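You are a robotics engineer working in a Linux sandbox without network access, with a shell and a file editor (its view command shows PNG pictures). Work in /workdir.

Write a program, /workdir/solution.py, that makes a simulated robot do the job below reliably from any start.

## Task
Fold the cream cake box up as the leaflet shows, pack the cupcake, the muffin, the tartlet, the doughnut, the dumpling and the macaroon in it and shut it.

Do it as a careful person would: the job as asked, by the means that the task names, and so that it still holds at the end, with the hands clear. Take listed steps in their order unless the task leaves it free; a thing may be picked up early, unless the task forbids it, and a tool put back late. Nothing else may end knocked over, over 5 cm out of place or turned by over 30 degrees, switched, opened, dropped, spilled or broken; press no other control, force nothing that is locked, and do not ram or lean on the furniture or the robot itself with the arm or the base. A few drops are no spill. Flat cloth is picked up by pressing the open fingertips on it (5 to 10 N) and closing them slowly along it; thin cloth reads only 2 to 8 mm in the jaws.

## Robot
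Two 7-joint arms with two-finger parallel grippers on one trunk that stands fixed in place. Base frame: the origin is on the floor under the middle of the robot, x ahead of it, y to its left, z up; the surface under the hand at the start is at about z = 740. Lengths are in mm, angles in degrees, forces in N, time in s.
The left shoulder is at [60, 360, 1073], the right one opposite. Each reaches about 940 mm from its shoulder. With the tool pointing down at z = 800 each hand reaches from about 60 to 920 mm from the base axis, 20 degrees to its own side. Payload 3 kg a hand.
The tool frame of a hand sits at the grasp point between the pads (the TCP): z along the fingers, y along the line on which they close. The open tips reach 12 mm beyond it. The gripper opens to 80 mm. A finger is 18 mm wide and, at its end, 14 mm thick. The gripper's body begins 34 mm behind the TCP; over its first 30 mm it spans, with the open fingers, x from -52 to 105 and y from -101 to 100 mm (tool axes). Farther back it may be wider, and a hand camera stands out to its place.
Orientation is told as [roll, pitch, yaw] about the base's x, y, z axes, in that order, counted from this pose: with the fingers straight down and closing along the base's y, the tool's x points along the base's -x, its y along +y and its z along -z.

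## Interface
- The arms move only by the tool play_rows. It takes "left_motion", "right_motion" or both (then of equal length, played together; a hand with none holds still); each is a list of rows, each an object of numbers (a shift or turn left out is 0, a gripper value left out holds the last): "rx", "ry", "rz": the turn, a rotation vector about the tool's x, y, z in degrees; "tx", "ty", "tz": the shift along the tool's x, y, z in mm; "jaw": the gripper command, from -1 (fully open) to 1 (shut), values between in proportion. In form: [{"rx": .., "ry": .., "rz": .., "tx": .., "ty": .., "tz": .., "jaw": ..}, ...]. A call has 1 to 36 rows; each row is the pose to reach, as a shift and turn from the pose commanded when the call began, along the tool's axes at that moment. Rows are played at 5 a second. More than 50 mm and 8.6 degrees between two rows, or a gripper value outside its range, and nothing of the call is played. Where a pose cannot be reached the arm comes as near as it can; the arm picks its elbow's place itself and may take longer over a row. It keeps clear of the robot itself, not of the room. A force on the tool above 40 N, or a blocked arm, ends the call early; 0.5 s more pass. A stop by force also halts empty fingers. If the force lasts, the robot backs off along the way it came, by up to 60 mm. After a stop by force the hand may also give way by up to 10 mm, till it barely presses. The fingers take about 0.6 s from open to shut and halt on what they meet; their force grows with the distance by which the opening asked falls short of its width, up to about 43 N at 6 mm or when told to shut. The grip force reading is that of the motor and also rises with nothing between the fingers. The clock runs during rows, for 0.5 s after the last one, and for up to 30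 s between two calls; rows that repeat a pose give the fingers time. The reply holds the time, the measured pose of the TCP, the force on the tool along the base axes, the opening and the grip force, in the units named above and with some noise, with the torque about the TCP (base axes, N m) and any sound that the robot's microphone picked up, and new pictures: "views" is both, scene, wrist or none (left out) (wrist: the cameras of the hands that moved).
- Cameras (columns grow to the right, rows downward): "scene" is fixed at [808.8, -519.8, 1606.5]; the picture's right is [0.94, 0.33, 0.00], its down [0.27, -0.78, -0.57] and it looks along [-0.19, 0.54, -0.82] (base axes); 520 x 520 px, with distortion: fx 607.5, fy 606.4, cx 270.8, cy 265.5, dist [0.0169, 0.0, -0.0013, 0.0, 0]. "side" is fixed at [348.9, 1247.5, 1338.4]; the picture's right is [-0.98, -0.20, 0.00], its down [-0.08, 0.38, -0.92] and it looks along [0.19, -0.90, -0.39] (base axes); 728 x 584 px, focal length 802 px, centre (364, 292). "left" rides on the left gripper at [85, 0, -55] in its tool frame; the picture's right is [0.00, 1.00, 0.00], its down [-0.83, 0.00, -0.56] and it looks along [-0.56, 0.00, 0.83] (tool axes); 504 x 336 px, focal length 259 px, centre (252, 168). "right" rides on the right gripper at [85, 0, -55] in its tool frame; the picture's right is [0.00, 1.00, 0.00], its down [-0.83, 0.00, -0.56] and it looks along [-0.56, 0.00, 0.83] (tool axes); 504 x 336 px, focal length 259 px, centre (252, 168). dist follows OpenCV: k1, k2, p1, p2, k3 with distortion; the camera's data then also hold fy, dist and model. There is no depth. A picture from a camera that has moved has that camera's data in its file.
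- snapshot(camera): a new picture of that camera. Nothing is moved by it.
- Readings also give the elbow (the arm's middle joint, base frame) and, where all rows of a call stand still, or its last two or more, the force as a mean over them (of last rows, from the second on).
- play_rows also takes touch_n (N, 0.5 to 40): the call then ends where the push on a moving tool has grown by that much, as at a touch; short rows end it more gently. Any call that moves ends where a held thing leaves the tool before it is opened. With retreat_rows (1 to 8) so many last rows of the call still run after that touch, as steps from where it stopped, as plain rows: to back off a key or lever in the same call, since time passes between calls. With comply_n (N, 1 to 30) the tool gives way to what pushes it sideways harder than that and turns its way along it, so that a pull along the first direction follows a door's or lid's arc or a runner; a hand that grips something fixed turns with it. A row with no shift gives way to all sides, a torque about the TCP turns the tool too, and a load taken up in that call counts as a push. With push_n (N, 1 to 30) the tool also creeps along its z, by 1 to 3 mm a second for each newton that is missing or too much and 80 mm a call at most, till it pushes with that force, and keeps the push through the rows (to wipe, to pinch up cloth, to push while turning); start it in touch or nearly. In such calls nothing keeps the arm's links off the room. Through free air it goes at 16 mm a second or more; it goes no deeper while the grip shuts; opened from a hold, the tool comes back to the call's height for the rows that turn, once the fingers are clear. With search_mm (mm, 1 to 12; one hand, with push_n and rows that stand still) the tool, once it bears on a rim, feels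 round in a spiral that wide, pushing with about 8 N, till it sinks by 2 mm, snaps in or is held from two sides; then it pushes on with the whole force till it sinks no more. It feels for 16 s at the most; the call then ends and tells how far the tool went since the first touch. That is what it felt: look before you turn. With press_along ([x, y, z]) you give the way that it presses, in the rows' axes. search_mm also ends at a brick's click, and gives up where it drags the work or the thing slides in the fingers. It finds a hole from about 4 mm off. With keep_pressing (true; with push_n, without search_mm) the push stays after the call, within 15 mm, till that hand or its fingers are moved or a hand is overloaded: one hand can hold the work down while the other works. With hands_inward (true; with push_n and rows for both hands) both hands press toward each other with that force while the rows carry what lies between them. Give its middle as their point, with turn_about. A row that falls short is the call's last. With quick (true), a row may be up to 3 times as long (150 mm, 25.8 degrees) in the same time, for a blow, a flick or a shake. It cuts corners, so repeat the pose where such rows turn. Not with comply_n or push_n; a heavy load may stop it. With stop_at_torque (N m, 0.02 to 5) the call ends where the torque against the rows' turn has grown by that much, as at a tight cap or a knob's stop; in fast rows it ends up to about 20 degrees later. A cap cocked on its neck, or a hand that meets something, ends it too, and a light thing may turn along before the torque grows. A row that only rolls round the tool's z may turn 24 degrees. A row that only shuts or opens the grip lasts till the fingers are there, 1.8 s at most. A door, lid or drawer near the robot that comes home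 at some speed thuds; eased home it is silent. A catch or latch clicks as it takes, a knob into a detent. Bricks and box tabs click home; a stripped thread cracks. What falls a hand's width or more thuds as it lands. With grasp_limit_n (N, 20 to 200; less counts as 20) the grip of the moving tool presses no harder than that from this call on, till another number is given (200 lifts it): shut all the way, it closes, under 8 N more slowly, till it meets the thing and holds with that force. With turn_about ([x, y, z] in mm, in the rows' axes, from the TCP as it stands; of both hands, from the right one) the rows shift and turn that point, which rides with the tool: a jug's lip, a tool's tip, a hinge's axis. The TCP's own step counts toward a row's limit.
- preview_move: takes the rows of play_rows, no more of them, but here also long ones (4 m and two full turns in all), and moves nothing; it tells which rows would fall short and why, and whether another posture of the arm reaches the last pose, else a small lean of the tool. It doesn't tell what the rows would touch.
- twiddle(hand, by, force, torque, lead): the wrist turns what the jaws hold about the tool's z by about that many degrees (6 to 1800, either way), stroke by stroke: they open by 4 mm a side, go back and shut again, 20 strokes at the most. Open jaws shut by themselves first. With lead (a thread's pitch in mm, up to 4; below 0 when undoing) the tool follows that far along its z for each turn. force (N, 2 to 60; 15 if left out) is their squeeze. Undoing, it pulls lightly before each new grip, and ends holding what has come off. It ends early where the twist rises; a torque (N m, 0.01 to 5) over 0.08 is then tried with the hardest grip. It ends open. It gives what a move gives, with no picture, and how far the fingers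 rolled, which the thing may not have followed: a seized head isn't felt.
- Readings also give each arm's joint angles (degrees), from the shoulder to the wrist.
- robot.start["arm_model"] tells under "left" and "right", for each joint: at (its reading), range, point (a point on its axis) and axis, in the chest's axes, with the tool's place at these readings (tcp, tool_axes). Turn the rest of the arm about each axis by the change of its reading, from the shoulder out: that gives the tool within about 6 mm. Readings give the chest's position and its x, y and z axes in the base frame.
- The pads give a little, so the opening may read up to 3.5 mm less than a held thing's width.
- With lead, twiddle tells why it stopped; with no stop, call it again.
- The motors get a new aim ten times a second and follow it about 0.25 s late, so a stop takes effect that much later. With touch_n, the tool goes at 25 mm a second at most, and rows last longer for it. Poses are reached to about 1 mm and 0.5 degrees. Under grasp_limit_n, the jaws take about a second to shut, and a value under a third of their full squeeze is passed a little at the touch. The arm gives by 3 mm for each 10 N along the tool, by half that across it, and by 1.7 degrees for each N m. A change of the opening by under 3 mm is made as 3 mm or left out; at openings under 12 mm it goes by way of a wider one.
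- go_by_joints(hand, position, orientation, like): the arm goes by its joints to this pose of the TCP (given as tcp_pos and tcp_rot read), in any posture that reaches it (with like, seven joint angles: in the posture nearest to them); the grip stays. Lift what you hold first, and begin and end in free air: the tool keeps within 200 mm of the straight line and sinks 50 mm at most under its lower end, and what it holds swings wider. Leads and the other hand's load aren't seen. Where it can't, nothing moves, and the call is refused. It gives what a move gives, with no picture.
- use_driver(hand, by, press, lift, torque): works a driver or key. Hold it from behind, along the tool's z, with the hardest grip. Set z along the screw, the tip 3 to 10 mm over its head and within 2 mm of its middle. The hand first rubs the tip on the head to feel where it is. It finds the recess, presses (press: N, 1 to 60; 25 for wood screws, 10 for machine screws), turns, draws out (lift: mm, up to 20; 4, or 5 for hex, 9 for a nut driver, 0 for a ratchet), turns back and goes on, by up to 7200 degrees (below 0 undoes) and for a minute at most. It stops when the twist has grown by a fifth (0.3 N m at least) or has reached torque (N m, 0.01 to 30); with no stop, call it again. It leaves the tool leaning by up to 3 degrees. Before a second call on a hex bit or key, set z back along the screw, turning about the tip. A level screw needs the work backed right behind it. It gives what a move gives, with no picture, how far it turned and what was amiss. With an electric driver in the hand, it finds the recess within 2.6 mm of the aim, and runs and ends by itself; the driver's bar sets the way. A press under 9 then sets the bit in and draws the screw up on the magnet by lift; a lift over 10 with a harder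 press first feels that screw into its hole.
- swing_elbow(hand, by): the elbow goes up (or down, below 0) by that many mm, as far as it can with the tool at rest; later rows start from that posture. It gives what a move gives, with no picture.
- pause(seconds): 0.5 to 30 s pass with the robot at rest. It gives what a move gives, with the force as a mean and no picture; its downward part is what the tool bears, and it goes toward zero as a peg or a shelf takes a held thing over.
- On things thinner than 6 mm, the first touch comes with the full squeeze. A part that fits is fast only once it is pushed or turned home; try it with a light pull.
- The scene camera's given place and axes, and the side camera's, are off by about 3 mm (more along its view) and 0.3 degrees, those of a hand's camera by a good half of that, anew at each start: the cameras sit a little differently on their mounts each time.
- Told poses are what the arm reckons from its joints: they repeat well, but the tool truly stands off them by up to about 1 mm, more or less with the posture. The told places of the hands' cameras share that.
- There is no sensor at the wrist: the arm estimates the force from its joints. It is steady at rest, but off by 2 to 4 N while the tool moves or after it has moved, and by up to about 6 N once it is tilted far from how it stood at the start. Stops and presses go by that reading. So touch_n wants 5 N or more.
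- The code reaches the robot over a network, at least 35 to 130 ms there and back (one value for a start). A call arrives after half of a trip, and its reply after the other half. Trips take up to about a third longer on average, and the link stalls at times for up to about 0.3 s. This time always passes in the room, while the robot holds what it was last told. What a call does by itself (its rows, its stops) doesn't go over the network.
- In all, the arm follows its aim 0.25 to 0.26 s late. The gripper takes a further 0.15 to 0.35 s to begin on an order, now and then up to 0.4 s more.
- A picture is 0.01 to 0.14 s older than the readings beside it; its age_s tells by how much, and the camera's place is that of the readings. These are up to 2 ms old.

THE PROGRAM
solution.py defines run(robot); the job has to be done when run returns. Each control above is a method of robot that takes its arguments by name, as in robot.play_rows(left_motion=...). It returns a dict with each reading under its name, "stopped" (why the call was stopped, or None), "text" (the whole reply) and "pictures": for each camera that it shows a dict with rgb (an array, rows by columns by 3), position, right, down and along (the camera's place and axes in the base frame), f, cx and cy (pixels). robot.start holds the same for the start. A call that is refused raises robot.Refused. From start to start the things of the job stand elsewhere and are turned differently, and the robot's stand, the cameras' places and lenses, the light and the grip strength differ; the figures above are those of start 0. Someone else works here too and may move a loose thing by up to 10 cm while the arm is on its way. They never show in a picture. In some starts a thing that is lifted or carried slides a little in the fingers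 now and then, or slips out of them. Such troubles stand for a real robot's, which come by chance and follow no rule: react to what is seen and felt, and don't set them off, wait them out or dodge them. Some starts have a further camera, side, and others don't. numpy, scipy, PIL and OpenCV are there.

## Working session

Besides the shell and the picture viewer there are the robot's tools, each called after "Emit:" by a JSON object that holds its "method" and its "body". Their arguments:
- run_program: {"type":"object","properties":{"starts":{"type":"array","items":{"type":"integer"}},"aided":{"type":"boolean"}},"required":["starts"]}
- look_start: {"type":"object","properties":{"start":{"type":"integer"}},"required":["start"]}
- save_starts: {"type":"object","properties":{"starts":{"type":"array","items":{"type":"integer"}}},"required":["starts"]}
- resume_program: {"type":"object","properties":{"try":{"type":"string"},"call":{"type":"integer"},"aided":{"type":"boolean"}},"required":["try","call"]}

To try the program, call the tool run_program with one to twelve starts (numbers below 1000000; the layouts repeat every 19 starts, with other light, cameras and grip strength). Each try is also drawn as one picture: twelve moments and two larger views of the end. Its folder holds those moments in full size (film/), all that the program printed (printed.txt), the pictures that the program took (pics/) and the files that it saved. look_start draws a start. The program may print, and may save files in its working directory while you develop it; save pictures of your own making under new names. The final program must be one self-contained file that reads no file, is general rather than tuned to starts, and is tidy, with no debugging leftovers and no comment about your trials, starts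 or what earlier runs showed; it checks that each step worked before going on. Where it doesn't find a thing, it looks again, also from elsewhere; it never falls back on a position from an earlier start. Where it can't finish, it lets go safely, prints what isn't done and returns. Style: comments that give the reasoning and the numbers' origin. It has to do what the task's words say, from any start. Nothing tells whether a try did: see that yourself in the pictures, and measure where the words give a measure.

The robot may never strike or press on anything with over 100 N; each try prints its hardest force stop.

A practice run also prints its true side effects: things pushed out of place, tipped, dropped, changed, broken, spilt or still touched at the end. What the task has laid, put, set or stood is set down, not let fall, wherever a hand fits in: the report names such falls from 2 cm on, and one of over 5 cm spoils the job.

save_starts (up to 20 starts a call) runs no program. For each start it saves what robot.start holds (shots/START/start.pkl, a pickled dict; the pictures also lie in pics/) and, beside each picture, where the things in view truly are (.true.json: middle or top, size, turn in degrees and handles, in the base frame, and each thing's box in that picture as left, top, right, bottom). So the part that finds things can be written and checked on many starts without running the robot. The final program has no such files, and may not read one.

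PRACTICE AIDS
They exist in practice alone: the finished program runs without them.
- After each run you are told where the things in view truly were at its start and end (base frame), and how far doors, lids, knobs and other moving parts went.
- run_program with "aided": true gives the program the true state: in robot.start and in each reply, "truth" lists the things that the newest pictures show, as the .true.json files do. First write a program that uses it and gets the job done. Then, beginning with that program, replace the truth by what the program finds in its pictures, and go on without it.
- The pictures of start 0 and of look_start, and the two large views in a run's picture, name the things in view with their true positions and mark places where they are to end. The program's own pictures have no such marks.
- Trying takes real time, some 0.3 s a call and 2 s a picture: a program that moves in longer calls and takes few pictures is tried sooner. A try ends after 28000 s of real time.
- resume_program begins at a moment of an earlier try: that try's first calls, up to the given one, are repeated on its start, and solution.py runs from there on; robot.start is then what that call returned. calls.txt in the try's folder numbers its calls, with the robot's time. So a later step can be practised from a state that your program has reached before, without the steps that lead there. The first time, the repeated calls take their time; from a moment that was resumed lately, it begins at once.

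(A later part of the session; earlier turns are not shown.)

```bash
cd /workdir && cat src/g_fold.py
```

```text
# ---------------------------------------------------------------------------- folding
PRESS = 24             # N with which one hand pins the card while the other folds
JAW_STEP = 3.2         # the jaws make no smaller moves
SPAN = 76              # opening at which one pad works an edge while the other finger rests behind the crease
ROLL_OPENING = 28
# These three creases' angles on the way. The inner wall has to curl first: coming in low, it drags the ears along.
ROLL = [(15, 14, 6), (18, 24, 11), (20, 38, 13), (24, 52, 13), (28, 66, 12), (40, 64, 10), (52, 62, 9), (64, 60, 8),
        (74, 60, 8), (82, 62, 8), (86, 72, 9), (88, 82, 10)]


def overbend(rest):
    """Creases keep 63 % of the bend beyond their first 7 degrees, if it is held for some seconds."""
    return rest / 0.63 + 7.4


def fork(box, name, spot, heading, flip, bite, sink):
    """An open hand with one pad at a spot on a panel's free edge, `bite` mm of it below that edge.

    The other fingertip keeps the card down behind the crease, `sink` mm deep; while it presses, the
    jaws close so that it needn't slide. With no sink it rides in the air instead.
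    """
    reach = SPAN + FINGER / 2
    edge = box.place(name, [spot], 0)[0]
    line = edge - box.place(PANELS[name].parent, [spot - reach * np.array(cos_sin(heading))], CARD - (sink or 0))[0]
    roll = np.degrees(np.arcsin(unit(line)[2]) - np.arcsin(bite / np.linalg.norm(line)))
    c, s = cos_sin(-3 if sink is None else min(roll, 14 if bite else 11))
    out = unit(line * [1, 1, 0])
    across, down = c * out + s * UP, s * out - c * UP
    opening = SPAN - JAW_STEP * round((reach - line @ across) / JAW_STEP) * ((sink or 0) > 0)
    R = np.column_stack([np.cross(flip * across, down), flip * across, down])
    return Pose(edge + (bite - TIP) * down - opening / 2 * across, R, opening)


def tongs(box, name, along, back, flip, bite, squeeze):
    """An open hand astride a crease: one fingertip presses the card down `back` mm behind it, and
    the other pad reaches `bite` mm past the panel's free edge."""
    panel, reach = PANELS[name], SPAN + FINGER / 2
    spot = (panel.hinge + panel.length * panel.out + along * np.cross(UP, panel.out))[:2]
    edge = box.place(name, [spot], 0)[0]
    anchor = box.place(panel.parent, [spot - (panel.length + back) * panel.out[:2]], CARD - 5)[0]
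    out, ray = box.axes @ panel.out, box.frame(name)[0] @ panel.out
    down, bite = -UP, min(bite, edge[2] - TABLE - 3) if ray @ out > 0 else bite
    for _ in range(4):
        lip = edge + bite * (down if down @ out > -ray @ out else -ray)
        across = unit(lip - anchor)
        down = across[2] * out - (across @ out) * UP
    opening = SPAN - JAW_STEP * round((reach - (lip - anchor) @ across + squeeze) / JAW_STEP)
    R = np.column_stack([np.cross(flip * across, down), flip * across, down])
    return Pose(lip - TIP * down - (opening + squeeze) / 2 * across, R, opening)


def behind(box, name, along, R, bite, clear=0.0):
    """Shut fingertips behind a rising panel: `bite` mm below its edge at first, on its outer face beyond upright."""
    panel, out = PANELS[name], box.axes @ PANELS[name].out
    ray, across = box.frame(name)[0] @ panel.out, np.cross(UP, out)
    c, s = ray @ out, ray[2]
    face = s * out - c * UP
    edge = box.crease(name)[0] + along * across + panel.length * ray + CARD / 2 * face
    corners = np.array(list(product((-HALF_FINGER, HALF_FINGER), (-FINGER, FINGER), (TIP,)))) @ R.T
    if c >= 0:
        # While the panel is low it takes some squeeze for friction to lift it.
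        lead = ((corners - bite * R[:, 2]) @ out).min() + np.interp(c, (0.35, 0.85), (0, 3))
        return Pose(edge + (clear - lead) * out - (min(bite, edge[2] - TABLE - 3) + corners[:, 2].min()) * UP, R, 0)
    lead = corners[np.argmin(corners @ face)]
    return Pose(edge - bite * ray + clear * face - lead + (lead @ across) * across, R, 0)


def behind_ear(box, name, R, lean, angle, clear=0.0):
    """Shut fingertips against an ear's outer face, 38 mm from its crease.

    A push higher up would tip the side inward and dig the ear's end into the card. So the tool leans
    till the tips lead the fingers' wider roots, and they rise as they go, which keeps that end up.
    """
    middle, out, inward = box.crease(name)
    c, s = cos_sin(angle)
    inward = unit(inward * [1, 1, 0])
    ray, face = c * out + s * inward, s * out - c * inward
    R = turn(np.cross(UP, face), lean) @ R
    u, v, _ = box.local(middle)
    corners = np.array(list(product((-HALF_FINGER, HALF_FINGER), (-FINGER, FINGER), (0,)))) @ R.T
    root = box.point(np.sign(u) * 101, v, np.interp(angle, (15, 90, 145), (7, 20, 15)))
    point = root + 38 * ray + ((corners @ face).max() + CARD / 2 + clear) * face
    return Pose(point - TIP * R[:, 2] - corners[:, 2].min() * UP, R, 0)


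def roller(box, R, angles, clear=0.0):
    """Parted fingers, one behind the other, with the first one's back against the inner wall's edge."""
    box, ahead = box.bent(dict(zip(FRONT, angles))), box.heading(90)
    if sum(angles) < 90:
        spot = box.place('inner wall', [(0, -167)], 0)[0] + 7 * R[:, 2]
    else:
        spot = box.place('inner wall', [(0, -159)], 0)[0]
    return Pose(spot - TIP * R[:, 2] - (ROLL_OPENING / 2 + FINGER + clear) * ahead, R, ROLL_OPENING)


def hovering(pose):
    return at_height(pose, max(pose.p[2] + 15, TABLE + HOVER + TIP))


class Folder(Watcher):
    """The strokes that fold the card. In each, one hand pins the card down and the other works."""

    def placings(self, gain):
        """Yields distinct placings, the roomiest first, to which the box can be slid and that are better by `gain`."""
        rim = self.box.local(self.box.rim(25))
        leaflet, pastries = KDTree(self.leaflet[:, :2]), KDTree(self.loose + [(0, 0)])
        inward = np.array([unit([-y, x]) for x, y in np.roll(self.table, -1, 0) - self.table])
        now = np.r_[self.box.origin[:2], self.box.yaw]

        def gaps(placing):
            points = placed(rim, *placing)[:, :2]
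            return np.array([leaflet.query(points)[0].min(), pastries.query(points)[0].min() - CUP,
                             (points @ inward.T - (self.table * inward).sum(1)).min()])

        def cost(placing):
            # A palm overhangs the edge that it works by 70 mm, a pair of fingers by 60. The right arm
            # has farthest to go: it reaches 790 mm with the tool upright.
            cramped = np.maximum([100, 65, 15] - gaps(placing), 0) / [25, 15, 15]
            far = max(0, np.linalg.norm(placing[:2] - self.arms['right'].shoulder[:2]) - 690) / 50
            return cramped @ cramped + far ** 2 + (wrap(placing[2]) / 15) ** 2 + np.linalg.norm(placing - now) / 150

        steps = np.arange(-160, 161, 20)
        placings = now + grid(steps, steps, np.arange(-48, 49, 8))
        costs = np.array([cost(placing) for placing in placings])
        least = np.minimum([12, 12, -20], gaps(now) - [2, 2, 15])
        given = [now]
        for goal in placings[np.argsort(costs)[:(costs < cost(now) - gain).sum()]]:
            distinct = np.linalg.norm((given - goal) * [1, 1, 3], axis=1).min() > 35
            if distinct and all((gaps(placing) >= least).all() for placing in np.linspace(now, goal, 16)):
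                given.append(goal)
                yield goal

    def slide(self, placing):
        """Rubber grips the card better than the table does, so two fingertips on the floor take the box along."""
        now = np.r_[self.box.origin[:2], self.box.yaw]
        boxes = [Box(*x) for x in np.linspace(now, placing, int(np.linalg.norm((placing - now) * [1, 1, 2]) / 5) + 2)]
        options = []
        for hand, yaw, pitch in product(HANDS, range(0, 360, 45), (0, 15)):
            way = [tip_at(box.point(0, 15, CARD), upright(box.yaw + yaw, pitch), 70) for box in boxes]
            if hand_gap(way[0], self.standing()) > 2:
                options.append(Option(hand, [way[0], way[-1]], pitch / 20, way))
        options = self.in_reach(self.clear_of_things(options, self.leaflet))[0]
        if not options:
            raise Setback('no hand can slide the box')
        hand, _, _, way = min(options, key=lambda option: option.cost)
        sink = self.arms[hand].give(way[0].p, -10 * UP)
        self.travel(OTHER[hand], self.home(OTHER[hand], self.aim[OTHER[hand]]))
        self.travel(hand, hovering(way[0]))
        self.confirm(hand)
        self.move(hand, [shifted(pose, sink) for pose in way] + [shifted(way[-1], z * UP) for z in (-3, 0, 5, 15)])
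        self.box = Box(*placing, self.box.angles)

    def holds(self, moving):
        """Ways to pin the card with shut fingertips: on the floor, or where that is too near, on a flat wall beside it."""
        rows = (-60, -30, 0, 30, 60)
        spots = list(product((-80, -45, 0, 45, 80), rows))
        for side, s in (('left side', -1), ('right side', 1)):
            if side not in moving and not self.box.angles[side]:
                spots += [(120 * s, v) for v in rows]
        for name, v in (('front wall', -105), ('back wall', 105)):
            if max(moving.values()) >= 90 and name not in moving and not self.box.angles[name]:
                spots += [(u, v) for u in (-70, 0, 70)]
        options = []
        for spot, yaw, pitch in product(spots, range(0, 360, 30), (-17, 0, 20, 35)):
            pose = tip_at(self.box.point(*spot, CARD), upright(self.box.yaw + yaw, pitch), 0)
            options += [Option(hand, [pose, hovering(pose)], abs(pitch) / 40, spot) for hand in HANDS]
        return options

    def press(self, hold):
        hand, pose = hold.hand, hold.poses[0]
        sink = self.arms[hand].give(pose.p, -PRESS * UP)
        self.holder = hold
        self.move(hand, [shifted(pose, UP * z) for z in (6, 3)] + [shifted(pose, sink * k) for k in np.linspace(0, 1, 7)])
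        if self.force(hand)[2] < PRESS / 2:
            raise Setback('the card is not pinned')

    def part_way(self, moving, k):
        return {name: self.box.angles[name] + k * (angle - self.box.angles[name]) for name, angle in moving.items()}

    def set_up(self, strokes, moving, pair_cost, holds=None):
        """Pins the card with one hand and brings the other one over the start of the best stroke."""
        def moved(options, box):
            R = box.axes @ self.box.axes.T
            return [x._replace(poses=[Pose(box.point(*self.box.local(p)), R @ tool, w) for p, tool, w in x.poses]) for x in options]

        boxes = [self.box.bent(self.part_way(moving, k)) for k in (0, 0.5, 0.75, 1)]
        holds = holds or self.holds(moving)
        for spare, (stroke, hold) in product((22, 7), islice(self.pairs(strokes, holds, pair_cost, boxes), 12)):
            legs = self.legs({hold.hand: shifted(hold.poses[0], UP * 12), stroke.hand: stroke.poses[0]})
            # The arms lean toward each other as they work, and the card may shift.
            nearer = spare * unit(hold.poses[0].p - stroke.poses[-1].p)
            work = [(hold.hand, hold.poses[:1]), (stroke.hand, [shifted(pose, nearer) for pose in stroke.poses + stroke.poses[:1]])]
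            if legs and self.rehearse(legs + work):
                self.follow(legs)
                self.press(hold)
                self.confirm(stroke.hand)
                self.guesses = [self.part_way(moving, k) for k in np.linspace(0.08, 1, 12)]
                return stroke
        for placing in islice(self.placings(-25), 20):
            there = [Box(*placing, box.angles) for box in boxes]
            if len(list(islice(self.pairs(moved(strokes, there[0]), moved(holds, there[0]), pair_cost, there), 6))) == 6:
                self.slide(placing)
                break
        raise Setback('the hands found no room at the ' + next(iter(moving)))

    def lean_in(self, hand, out, wanted):
        """Both arms are springy, so they lean toward each other until the force is there."""
        for _ in range(3):
            missing = wanted - self.force(hand) @ out
            if missing < 1.2:
                break
            # The holder slides at 0.7 of its downward force, which its own push may lessen.
            held = self.force(OTHER[hand])
            pushes = {hand: -missing * out,
                      OTHER[hand]: np.clip(PRESS / 2 + held @ out, 0, missing) * out - max(0, PRESS + 1 - held[2]) * UP}
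            self.play({h: [shifted(self.aim[h], self.arms[h].give(self.aim[h].p, f) + 0.1 * f)]
                       for h, f in pushes.items()}, 2.5)

    def lift_edge(self, hand, first, stages, out, force, grounded):
        """Presses a pad against an edge and takes it up by friction, for as long as the edge stays on."""
        holder, pinned = OTHER[hand], self.aim[OTHER[hand]]
        beside = shifted(first, 5 * out)
        self.move(hand, [shifted(beside, z * UP) for z in (30, 12, 5, 3, 1.5, 0, -1 * grounded)])
        # Where the table has stopped the hand, that height is the true one.
        level = UP * (self.pose(hand).p[2] - beside.p[2] - 0.8) * grounded
        self.move(hand, [shifted(first, level - 3 * out)], 2)
        for way in stages:
            self.lean_in(hand, out, force)
            offset = self.aim[hand].p - first.p
            self.move(hand, [shifted(pose, offset) for pose in way])
            first = way[-1]
            if self.force(hand) @ out < force / 3 - 3:
                break
        self.wait(3)
        self.play({holder: [pinned], hand: [shifted(first, 12 * out)]}, 4)

    def edge_height(self, name, spot):
        return self.box.place(name, [spot], 0)[0, 2] - TABLE

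    def pry(self, name, spots, moving, force):
        """Gets the edge of a panel up, which bends the creases in `moving` to those angles."""
        def pose_at(how, k):
            box = self.box.bent({n: np.interp(k, (0, 1 if angle else 0.4), (self.box.angles[n], angle))
                                 for n, angle in moving.items()})
            # A finger that pressed the card on the table would rob a pad with no bite of its slight hold.
            sink = min(10 * k, 2.5) if bite else -min(1 + 10 * k, 2)
            return fork(box, name, *how, bite, sink if name == next(iter(moving)) else None)

        def pair_cost(stroke, hold):
            # The push has to aim at the holding hand, or the card swivels.
            spot, heading, _ = stroke.how
            return (np.subtract(hold.how, spot) @ cos_sin(heading + 90) / 20) ** 2

        height = self.edge_height(name, spots[0][0])
        bite = min(height - 2, 12) if height > 4 else 0
        strokes = []
        for hand, (spot, heading), flip in product(HANDS, spots, (1, -1)):
            how = spot, heading, flip
            start = shifted(pose_at(how, 0), 5 * self.box.heading(heading))
            strokes.append(Option(hand, [hovering(start), start, pose_at(how, 1)], 0, how))
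        hand, _, _, how = self.set_up(strokes, moving, pair_cost)
        out = self.box.heading(how[1])
        # With no bite a loaded edge creeps off the pad in a few seconds, so there is no time to feel for the force.
        hurry = bite == 0 and force > 10
        way = [pose_at(how, k) for k in np.linspace(0, 1, 14 if hurry else 24)[1:]]
        stages = [way] if hurry else [way[:5], way[5:9], way[9:]]
        self.lift_edge(hand, pose_at(how, 0), stages, out, force, bite == 0)
        # The panel springs back after the finger, which has to be past its whole arc before it rises.
        self.move(hand, [shifted(self.aim[hand], max(0, (pose_at(how, 0.3).p - self.aim[hand].p) @ out + 8) * out)], 12)

    def push_over(self, name, peak):
        """Bends a side that stands off the table to that angle and holds it there while the crease sets."""
        def pose_at(how, angle, clear=0.0):
            return behind(self.box.bent({name: angle}), name, *how, 8, clear)

        start, sign, strokes = self.box.angles[name], PANELS[name].out[0], []
        for hand, along, yaw, pitch in product(HANDS, (-52, -18, 18, 52), range(0, 360, 90), (-12, 0, 15)):
            how = along, upright(self.box.yaw + yaw, pitch)
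            first = pose_at(how, start, 9)
            strokes.append(Option(hand, [hovering(first), first, pose_at(how, peak)], abs(pitch) / 8, how))
        # From 134 degrees on, the ears meet the flat walls and give way outward.
        moving = {name: peak, **{ear: -25 for ear, panel in PANELS.items() if panel.parent == name}}
        hand, _, _, how = self.set_up(strokes, moving, lambda a, b: ((sign * a.how[0] - b.how[1]) / 40) ** 2)
        self.move(hand, self.rows(hand, [pose_at(how, start, 9)], 20)
                  + [pose_at(how, start, 4)] + [pose_at(how, a) for a in np.r_[np.linspace(start, 130, 22), np.linspace(133, peak, 8)]])
        self.wait(5)
        self.move(hand, [pose_at(how, a) for a in np.linspace(peak, 95, 6)[1:]] + [pose_at(how, 70, 6)], 20)

    def fold_side(self, name):
        s = PANELS[name].out[0]
        if self.box.angles[name] < 18:
            # The pad holds a flat edge with 15 to 20 N: with less it slips, with more it rides over.
            self.pry(name, [((142 * s, v), 90 - 90 * s) for v in range(-60, 61, 15)], {name: 55}, 17.5 if self.box.angles[name] < 5 else 14)
        else:
            self.push_over(name, 153)

    def fold_ear(self, name, rest):
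        now, peak = self.box.angles[name], overbend(rest)
        # The danger is greatest half way, so that is where the fingers' flat face should meet the ear.
        ahead = self.box.bent({name: 55}).frame(name)[0][:, 2]
        strokes = []
        for hand, yaw, lean, sway in product(HANDS, range(0, 360, 30), (8, 15), (0, 12)):
            R = turn(self.box.heading(0 if hand == 'right' else 180), sway) @ upright(self.box.yaw + yaw)
            start, *way = (behind_ear(self.box, name, R, lean, *at) for at in ((now, 14), (55, 0), (peak, 0)))
            # 33 mm up, at the ear's top, each finger stands out 9 mm more than at its tip.
            _, across, down = unit(ahead * [1, 1, 0]) @ way[0].R
            lead = 33 * down - 9 * abs(across)
            if lead > 0:
                strokes.append(Option(hand, [hovering(start), start] + way, max(0, 6 - lead) / 2 + sway / 12, (R, lean)))
        hand, _, _, how = self.set_up(strokes, {name: peak}, lambda a, b: np.linalg.norm(a.poses[1].p - b.poses[0].p) / 300)
        self.move(hand, [behind_ear(self.box, name, *how, now, 14)], 20)
        self.move(hand, [behind_ear(self.box, name, *how, angle) for angle in np.linspace(now, peak, 15)], touch_n=20)
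        self.wait(4)
        self.move(hand, [behind_ear(self.box, name, *how, angle, 2) for angle in np.linspace(peak, rest - 15, 5)[1:]], 20)

    def roll_front(self):
        """Curls the inner wall over the ears while the front wall rises, then pinches the two together."""
        now = [self.box.angles[name] for name in FRONT]
        strokes = []
        for hand, yaw in product(HANDS, (0, 180)):
            R = upright(self.box.yaw + yaw)
            start, last = roller(self.box, R, now, 8), at_height(roller(self.box, R, ROLL[-1]), TABLE + 25)
            strokes.append(Option(hand, [hovering(start), start, roller(self.box, R, ROLL[6]), last], 0, R))
        hand, _, _, R = self.set_up(strokes, dict(zip(FRONT, LOCKED)), lambda a, b: abs(b.how[0]) / 30 + b.how[1] / 100)
        self.guesses += [dict(zip(FRONT, angles)) for angles in ROLL]

        def astride_wall(z, opening):
            return Pose(self.box.point(0, -78.3 + max(opening, 9.5) / 2, z + TIP), R, opening)

        self.move(hand, [roller(self.box, R, now, 8)], 20)
        self.move(hand, [roller(self.box, R, angles) for angles in [now] + ROLL if sum(angles) >= sum(now)], 14)
        self.move(hand, [astride_wall(z, ROLL_OPENING) for z in (40, 10)], 3)
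        # The tabs ride on the floor. A moderate pinch brings them over their slots, a pull down takes them in.
        self.move(hand, [astride_wall(10, opening) for opening in (20, 13, 6.6) for _ in range(5)], 3)
        self.move(hand, [astride_wall(2, 6.6)] * 3, 2)
        self.move(hand, [astride_wall(6, 12)] * 4 + [astride_wall(10, 24)] * 4, 3)
        self.move(hand, [astride_wall(58, 24)] * 2 + [astride_wall(58, 0)] * 4, 15)
        self.move(hand, [shifted(astride_wall(46, 0), self.arms[hand].give(self.aim[hand].p, -25 * UP))] * 3, 2)
        self.move(hand, [astride_wall(55, 0)], 4)

    def fold_front(self):
        if self.edge_height('inner wall', (0, -167.6)) < 14:
            self.pry('inner wall', [((u, -167.6), -90) for u in (0, -20, 20)], dict(zip(FRONT, (30, 24, 12))), 17.5)
        else:
            self.roll_front()

    def tip_tray(self):
        """Breaks the back crease by tipping the tray up while the back wall is pinned; the lid then hovers.
        Lifted by its far end, the lid might give way at its own crease instead."""
        def pose_at(how, angle, opening):
            u, R = how
            return Pose(hinge + turn(axis, angle) @ (self.box.point(u, -44, 43) - hinge), R, opening)

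        hinge, axis, strokes = self.box.point(0, 76.5), self.box.heading(180), []
        for u, yaw, lean in product((-99, 99), (90, 270), (3, -2)):
            how = u, turn(axis, lean) @ upright(self.box.yaw + yaw)
            strokes.append(Option('right', [hovering(pose_at(how, 0, 24)), pose_at(how, 0, 24), pose_at(how, 41, 0)], 0, how))
        holds = [Option('left', [pose, hovering(pose)], 0, (u, 90)) for u, pitch in product((-17, 17), (41, 44))
                 for pose in [tip_at(self.box.point(u, 90, CARD), upright(self.box.yaw + 90, pitch), 0)]]
        how = self.set_up(strokes, {'back wall': 8}, lambda a, b: 0, holds).how
        self.guesses += [{'back wall': angle} for angle in range(10, 26, 2)]
        self.move('right', [pose_at(how, 0, 24)] * 2 + [pose_at(how, 0, 1)] * 5, 12)
        self.move('right', [pose_at(how, angle, 1) for angle in np.r_[2:44:2, 42, 42:0:-4, 1]])
        self.move('right', [pose_at(how, 1, 24)] * 4)

    def pinch_over(self, name, along, peak):
        """Overbends a wing between the jaws, so that no sideways push can swivel the box."""
        def pose_at(how, angle):
            box = self.box.bent({name: angle, 'back wall': 0, 'lid': 0})
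            return tongs(box, name, along, back, *how, np.interp(angle, (start, start + 15, 110), (0, 7, 4)))

        def ready(how):
            return shifted(pose_at(how, start), 4 * self.box.axes @ PANELS[name].out)._replace(w=80)

        start = self.box.angles[name]
        back = SPAN + 3 - PANELS[name].length * cos_sin(start)[0]
        # A deeper bite needs more force but less roll, of which the wrist has little near the shoulder.
        strokes = [Option(hand, [shifted(ready(how), 60 * UP), ready(how), pose_at(how, 115), pose_at(how, peak)], how[1] / 3, how)
                   for hand in HANDS for how in product((1, -1), (10, 14, 18))]
        hand, _, _, how = self.set_up(strokes, {name: peak, 'back wall': 0}, lambda a, b: abs(b.how[0]) / 40 + abs(b.how[1]) / 60)
        self.move(hand, [ready(how)], 15)
        self.move(hand, [pose_at(how, angle) for angle in np.linspace(start, peak, 34)])
        self.wait(4)
        self.move(hand, [shifted(self.aim[hand], z * UP) for z in (3, 8, 16, 30, 55)])

    def fold_on_lid(self, name):
        """Wings and flap are too short to be lifted flat. With the lid hovering, a pad gets under them."""
        s = PANELS[name].out[0]
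        # A wing is taken at its corner and pushed toward the tray, since only there the other hand finds room.
        spots = [((129.8 * s, 244), 90 - 46 * s)] if s else [((u, 299), 90) for u in (0, -50, 50)]
        if s and self.box.angles[name] > 25:
            self.pinch_over(name, -25 * s, 162)
        elif self.edge_height(name, spots[0][0]) < 8:
            self.tip_tray()
        else:
            self.pry(name, spots, {name: 75, 'back wall': 0, 'lid': 0}, 14)
```

```bash
cd /workdir && cat src/h_pack.py src/i_shut.py src/j_job.py
```

```text
# ---------------------------------------------------------------------------- packing
# Two rows of three with 7 mm between the cups, so that slanting jaws find room in the gaps. The
# back row comes first, so that nothing is carried over what is packed.
SLOTS = [(u, v) for v in (31, -22) for u in (0, 53, -53)]
GRIP_HEIGHT = 21       # of the TCP over a cup's foot: the pads then meet its rim
# The pads touch a cup at 44.6 mm. A firm pastry then resists with 3 N a mm, a soft one with 0.5,
# and 7 N dents them. So the jaws are asked for less, try by try, till a light force is felt.
SQUEEZES = (43.7, 42.4)
LIGHT_GRIP = 1.2


class Packer(Folder):
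    def grips(self, spot, floor, opening, others):
        """Ways for a hand to come down round a cup that stands at this spot and height."""
        things = np.vstack([self.leaflet, self.standing(spacing=4)] + [pastry_shape(*p)[0] for p in others])
        options = []
        for yaw, pitch in product(range(0, 360, 15), (0, 14, 35)):
            pose = Pose(np.r_[spot[:2], TABLE + floor + GRIP_HEIGHT], upright(self.box.yaw + yaw, pitch), opening)
            gap = min(hand_gap(shifted(pose, z * UP), things) for z in (0, 15, 30, 55))
            if gap > 0.5:
                options += [Option(hand, [hovering(pose), pose], pitch / 10 + 8 / (gap + 1), pitch) for hand in HANDS]
        return self.in_reach(options)[0]

    def free_slots(self, others):
        slots = [self.box.point(*slot)[:2] for slot in SLOTS]
        return [slot for slot in slots if all(np.linalg.norm(slot - p) > 2 * CUP for p in others)]

    def errands(self):
        """Yields what could be moved next and where to, the best first. Each place is a spot and its height."""
        middle, everything = self.box.origin[:2], self.loose + self.boxed
        slots = self.free_slots([])
        astray = [(p, CARD) for p in self.boxed if np.linalg.norm(slots - p, axis=1).min() > 12]
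        sources = astray + [(p, 0) for p in sorted(self.loose, key=lambda p: np.linalg.norm(p - middle))]
        for source in sources:
            for slot in self.free_slots([p for p in everything if p is not source[0]]):
                yield source, (slot, CARD)
        # The hand has to lean to reach far, but can't lean in the box. It then sets the pastry down half way.
        taken = np.vstack([self.box.rim()[:, :2], self.leaflet[:, :2], *everything])
        for source, spot in product(sources, (self.box.point(u, v)[:2] for v in (-170, -240) for u in (0, -80, 80))):
            if np.linalg.norm(taken - spot, axis=1).min() > 75 and cv2.pointPolygonTest(self.table, tuple(spot), True) > 50:
                yield source, (spot, 0)

    def go_for_pastry(self):
        """Takes a hand high over the next pastry. Returns that hand and its poses for taking and for setting down."""
        for (spot, floor), goal in self.errands():
            others = [p for p in self.loose + self.boxed if p is not spot]
            ways = [(take.cost + put.cost + abs(arm.yaw(take.poses[0]) - arm.yaw(put.poses[0])) / 60, take, put)
                    for take, put in product(self.grips(spot, floor, 52 if floor else 58, others), self.grips(*goal, 50, others))
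                    if (take.hand, take.how) == (put.hand, put.how) for arm in [self.arms[take.hand]]]
            for _, take, put in sorted(ways, key=lambda way: way[0])[:4]:
                hand, other = take.hand, OTHER[take.hand]
                legs = self.legs({other: self.home(other, self.aim[other]), hand: shifted(take.poses[0], 60 * UP)})
                if legs and self.rehearse(legs + [(hand, take.poses + put.poses)]):
                    self.follow(legs)
                    return hand, take.poses[1], put.poses[1]
        raise Setback('no pastry can be taken')

    def centre_on(self, hand, pose):
        """The pose, moved to where the hand's own camera sees the pastry."""
        self.wait(0.5)
        views = self.views('scene', hand)
        floor = pose.p[2] - TABLE - GRIP_HEIGHT
        if floor < 1:
            self.note_pastries(views)
            spot = min(self.loose, key=lambda p: np.linalg.norm(p - pose.p[:2]), default=pose.p[:2])
            spot = fit(views[1:], lambda p: pastry_shape(*p), spot, [6, 6])
            if np.linalg.norm(spot - pose.p[:2]) > 14 or not borne_out(views[1:], pastry_shape(*spot)):
                raise Setback('the pastry has been moved')
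            pose = pose._replace(p=np.r_[spot, pose.p[2]])
        self.avoid([p for p in self.loose + self.boxed if np.linalg.norm(p - pose.p[:2]) > CUP])
        if hand_gap(pose, self.things) < -2:
            raise Setback('something has been put in the way')
        return pose

    def grip_lightly(self, hand, pose):
        for opening in SQUEEZES:
            # The last step is as short as can be, since a fast touch makes the jaws bite.
            self.move(hand, [pose._replace(w=opening + k * JAW_STEP) for k in (2, 1, 0) for _ in range(4)])
            forces = []
            for _ in range(3):
                self.wait(0.5)
                forces.append(self.reply[hand + '_grip_force'])
            if np.mean(forces) > LIGHT_GRIP:
                break

    def carry(self, hand, goal):
        """Keeps a pastry just higher than the others wherever the walls allow, in case it slips."""
        def lowered(pose):
            low = at_height(pose, TABLE + GRIP_HEIGHT + 38)
            return low if hand_gap(low, walls) > 45 else pose

        walls, start = np.vstack([self.standing(), self.leaflet]), self.aim[hand]
        way = self.route(hand, hovering(start), goal._replace(w=start.w), self.aim[OTHER[hand]], 6)
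        if way is None:
            raise Setback('there is no way to carry the pastry')
        self.move(hand, [shifted(start, 4 * UP), lowered(hovering(start))], 8)
        self.move(hand, [lowered(pose) for pose in self.rows(hand, way, 16, hovering(start))] + way[-1:], 20)

    def pack_one(self):
        hand, take, put = self.go_for_pastry()
        take = self.centre_on(hand, take)
        self.move(hand, [hovering(take)], 20)
        self.centre_on(hand, take)
        self.move(hand, [take], 10)
        try:
            self.grip_lightly(hand, take)
            held = self.views(hand)[0]
            self.carry(hand, hovering(put))
            before = self.box
            views = self.confirm(hand)
            if not still_held(held, views[1], take):
                raise Setback('the pastry has slipped out')
            put = Pose(self.box.point(*before.local(put.p)), put.R, self.aim[hand].w)
            self.move(hand, [hovering(put), shifted(put, 8 * UP), shifted(put, 3 * UP), put], 9)
        except Setback:
            raise
        self.move(hand, [put._replace(w=50)] * 4 + [shifted(put, z * UP)._replace(w=50) for z in (6, 14, 24, 36, 50)])

# ---------------------------------------------------------------------------- shutting
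# Back wall, lid and the fingers' reach under the lid, as the two rise together under a light push.
RISE = np.array([(0, 0, 3), (5, 5, 5), (12, 10, 8), (18, 13, 11), (26, 14, 14), (35, 14, 17), (45, 12, 20), (75, 12, 20),
                 (88, 14, 20), (90, 25, 20), (90, 60, 20)], float)


def lid_at(box, back, lid):
    return box.bent({'back wall': back, 'lid': lid})


def scoop(box, along, slope, clear=0.0):
    """Shut fingers, leaning back, behind the front edge of a lid that has risen by `slope` degrees in all."""
    back, lid, bite = (np.interp(slope, RISE[:, :2].sum(1), column) for column in RISE.T)
    box, R = lid_at(box, back, lid), upright(box.yaw + 90, 45)
    _, ray, inward = box.frame('lid')[0].T
    lip = box.place('lid', [(along, 263.5)], 0)[0] + bite * (R[:, 2] if R[:, 2] @ inward < 0 else -ray)
    return Pose(lip + clear * box.heading(90) - R @ [np.copysign(HALF_FINGER, R[:, 0] @ inward), 0, TIP], R, 0)


def astride(box, flip, back, lid):
    """One fingertip on the lid, 62 mm from its crease, and the other behind the back wall."""
    slope = 180 - back - lid
    roll = min(36, slope + 14)
    (c, s), behind = cos_sin(roll), box.heading(90)
    across, down = s * UP - c * behind, -s * behind - c * UP
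    R = np.column_stack([np.cross(flip * across, down), flip * across, down])
    spot = lid_at(box, back, lid).place('lid', [(0, 119.7 + 62)], -FINGER / 2 * abs(cos_sin(slope - roll)[1]))[0]
    return Pose(spot - TIP * down - (32 + FINGER / 2) * across, R, 64)


def from_the_front(box, v, z, pitch, opening):
    """A hand that leans away from the lid, with the leading edge of its fingertips at that place."""
    R = upright(box.yaw + 90, -pitch)
    return Pose(box.point(0, v, z) - R @ [-HALF_FINGER, 0, TIP], R, opening)


class Shutter(Packer):
    def raise_lid(self, peak, seconds):
        """Stands the back wall up with the lid, till that slopes by `peak` degrees, and lets them spring back."""
        now = self.box.angles['back wall'] + self.box.angles['lid']
        # Where the lid lies too low for the fingers, they meet its slanting flap, which does as well.
        first = max(7, now - 3)
        strokes = [Option('left', [hovering(scoop(self.box, u, first, 40))]
                          + [scoop(self.box, u, *at) for at in ((first, 40), (57, 0), (peak, 0))], abs(u) / 30, u) for u in (0, -30, 30)]
        holds = [Option('right', [pose, hovering(pose)], 0, (u, -74)) for u in (0, -20, -40, 20) for pitch in (0, -20, -40)
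                 for pose in [tip_at(self.box.point(u, -74, 46), upright(self.box.yaw + 90, pitch), 0)]]
        u = self.set_up(strokes, {'back wall': 88, 'lid': peak - 95}, lambda a, b: abs(a.how - b.how[0]) / 40, holds).how
        self.guesses += [{'back wall': back, 'lid': lid} for back in (35, 45, 55) for lid in (5, 15, 25)]
        self.move('left', [scoop(self.box, u, first, 40)] * 2, 20)
        self.move('left', [scoop(self.box, u, first)], 5)
        self.move('left', [scoop(self.box, u, slope) for slope in np.arange(peak, first, -4)[::-1]], 15)
        self.wait(seconds)
        self.move('left', [scoop(self.box, u, slope) for slope in np.linspace(peak, 0.38 * peak, 14)]
                  + [scoop(self.box, u, 0.38 * peak, 50)], 25)

    def shut_lid(self):
        """The left hand brings the lid down. The right one first keeps the box from sliding away,
        then bends the flap in and guides it past the front wall like a shoehorn."""
        def span():
            a, b = self.pose('left'), self.pose('right')
            return (a.p + a.R @ [0, -flip * a.w / 2, TIP] - b.p - b.R @ [-HALF_FINGER, 0, TIP]) @ behind

        now, behind = (self.box.angles['back wall'], self.box.angles['lid']), self.box.heading(90)
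        for flip in (-1, 1):
            first, stop = shifted(astride(self.box, flip, *now), 70 * behind), from_the_front(self.box, -95, 39, 40, 70)
            legs = self.legs({'left': first, 'right': stop})
            if legs and self.rehearse(legs + [('left', [astride(self.box, flip, 90, 75)])]):
                break
        else:
            raise Setback('the hands found no room at the lid')
        self.follow(legs)
        self.confirm('right')
        box = self.box
        self.guesses = [{'back wall': back, 'lid': lid, 'lid flap': flap} for back in (45, 58, 70, 88)
                        for lid, flap in ((20, 45), (35, 45), (45, 65), (58, 65), (75, 75), (92, 88))]
        self.move('right', [from_the_front(box, -79, 39, 40, 70)], 6)
        way = [(65, 35), (80, 40), (90, 42), (90, 50), (90, 57)]
        self.move('left', [shifted(astride(box, flip, *now), 45 * behind)]
                  + [astride(box, flip, *np.maximum(at, now)) for at in way], 12)
        self.move('right', [from_the_front(box, -119, 39, 40, 70)], 20)
        self.move('left', [astride(box, flip, 90, lid) for lid in (66, 70, 75)], 6)
        self.move('right', [from_the_front(box, -110, 50, 10, 0)], 20)
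        self.move('right', [from_the_front(box, -66, 50, 10, 0)], 3.5)
        # The flap's end has to be 6 mm inside the inner wall, which is 150 mm from the back of the box.
        for _ in range(3):
            if span() > 144.5:
                self.move('right', [shifted(self.aim['right'], min(span() - 143.3, 12) * behind)], 3)
        self.move('left', [astride(box, flip, 90, lid) for lid in (80, 85, 88, 88)], 2.5)
        self.move('right', [from_the_front(box, -115, 50, 25, 0)], 15)
        self.move('left', [astride(box, flip, 90, lid) for lid in (93, 95)], 2)
        self.wait(5)
        self.move('left', [shifted(self.aim['left'], 60 * UP + 20 * behind)], 5)
        self.box = box.bent(self.guesses[-1])

# ---------------------------------------------------------------------------- the job
class Job(Shutter):
    def keep_looking(self, look):
        for _ in range(3):
            try:
                return look()
            except Setback as setback:
                print('Looking again:', setback)
        raise Unfinished('the work cannot be seen')

    def attempt(self, stroke, *arguments):
        try:
            stroke(*arguments)
        except Setback as setback:
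            print('Setback:', setback)
        self.keep_looking(self.look)

    def fold(self, name, enough, stroke, *arguments):
        """Repeats a stroke until the crease is seen to stay at that angle or more."""
        for _ in range(7):
            if self.box.angles[name] >= enough:
                return
            self.attempt(stroke, *arguments)
        raise Unfinished(f'the {name} does not stay folded')

    def make_room(self):
        for _ in range(3):
            placing = next(self.placings(1.5), None)
            if placing is None:
                break
            self.attempt(self.slide, placing)

    def fold_up(self):
        if self.box.angles['front wall'] < 80:
            self.make_room()
            # A side that stands would be in the way of the hand that holds while the other one is lifted.
            for enough, name in product((18, 81), ('right side', 'left side')):
                self.fold(name, enough, self.fold_side, name)
            # Ears left a little open are pushed home by their wall and so lie close against it.
            for (end, rest), side in product((('front', 77), ('back', 84)), HANDS):
                self.fold(f'{side} {end} ear', rest - 15, self.fold_ear, f'{side} {end} ear', rest)
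            self.fold('front wall', 84, self.fold_front)
        self.make_room()
        for side in HANDS:
            self.fold(side + ' lid wing', 82, self.fold_on_lid, side + ' lid wing')
        # The lid has no catch. It is held by its flap's spring against the inner wall, so that is bent only half way.
        self.fold('lid flap', 30, self.fold_on_lid, 'lid flap')
        # Let go at once, the lid falls back far enough to be out of the way of the packing.
        self.fold('back wall', 30, self.raise_lid, 102, 0.5)

    def pack(self):
        for _ in range(3 * PASTRIES):
            if len(self.boxed) == PASTRIES:
                return
            self.attempt(self.pack_one)
        raise Unfinished(f'only {len(self.boxed)} pastries are packed')

    def shut(self):
        self.fold('lid', 15, self.raise_lid, 134, 4)
        self.fold('lid', 85, self.shut_lid)
```

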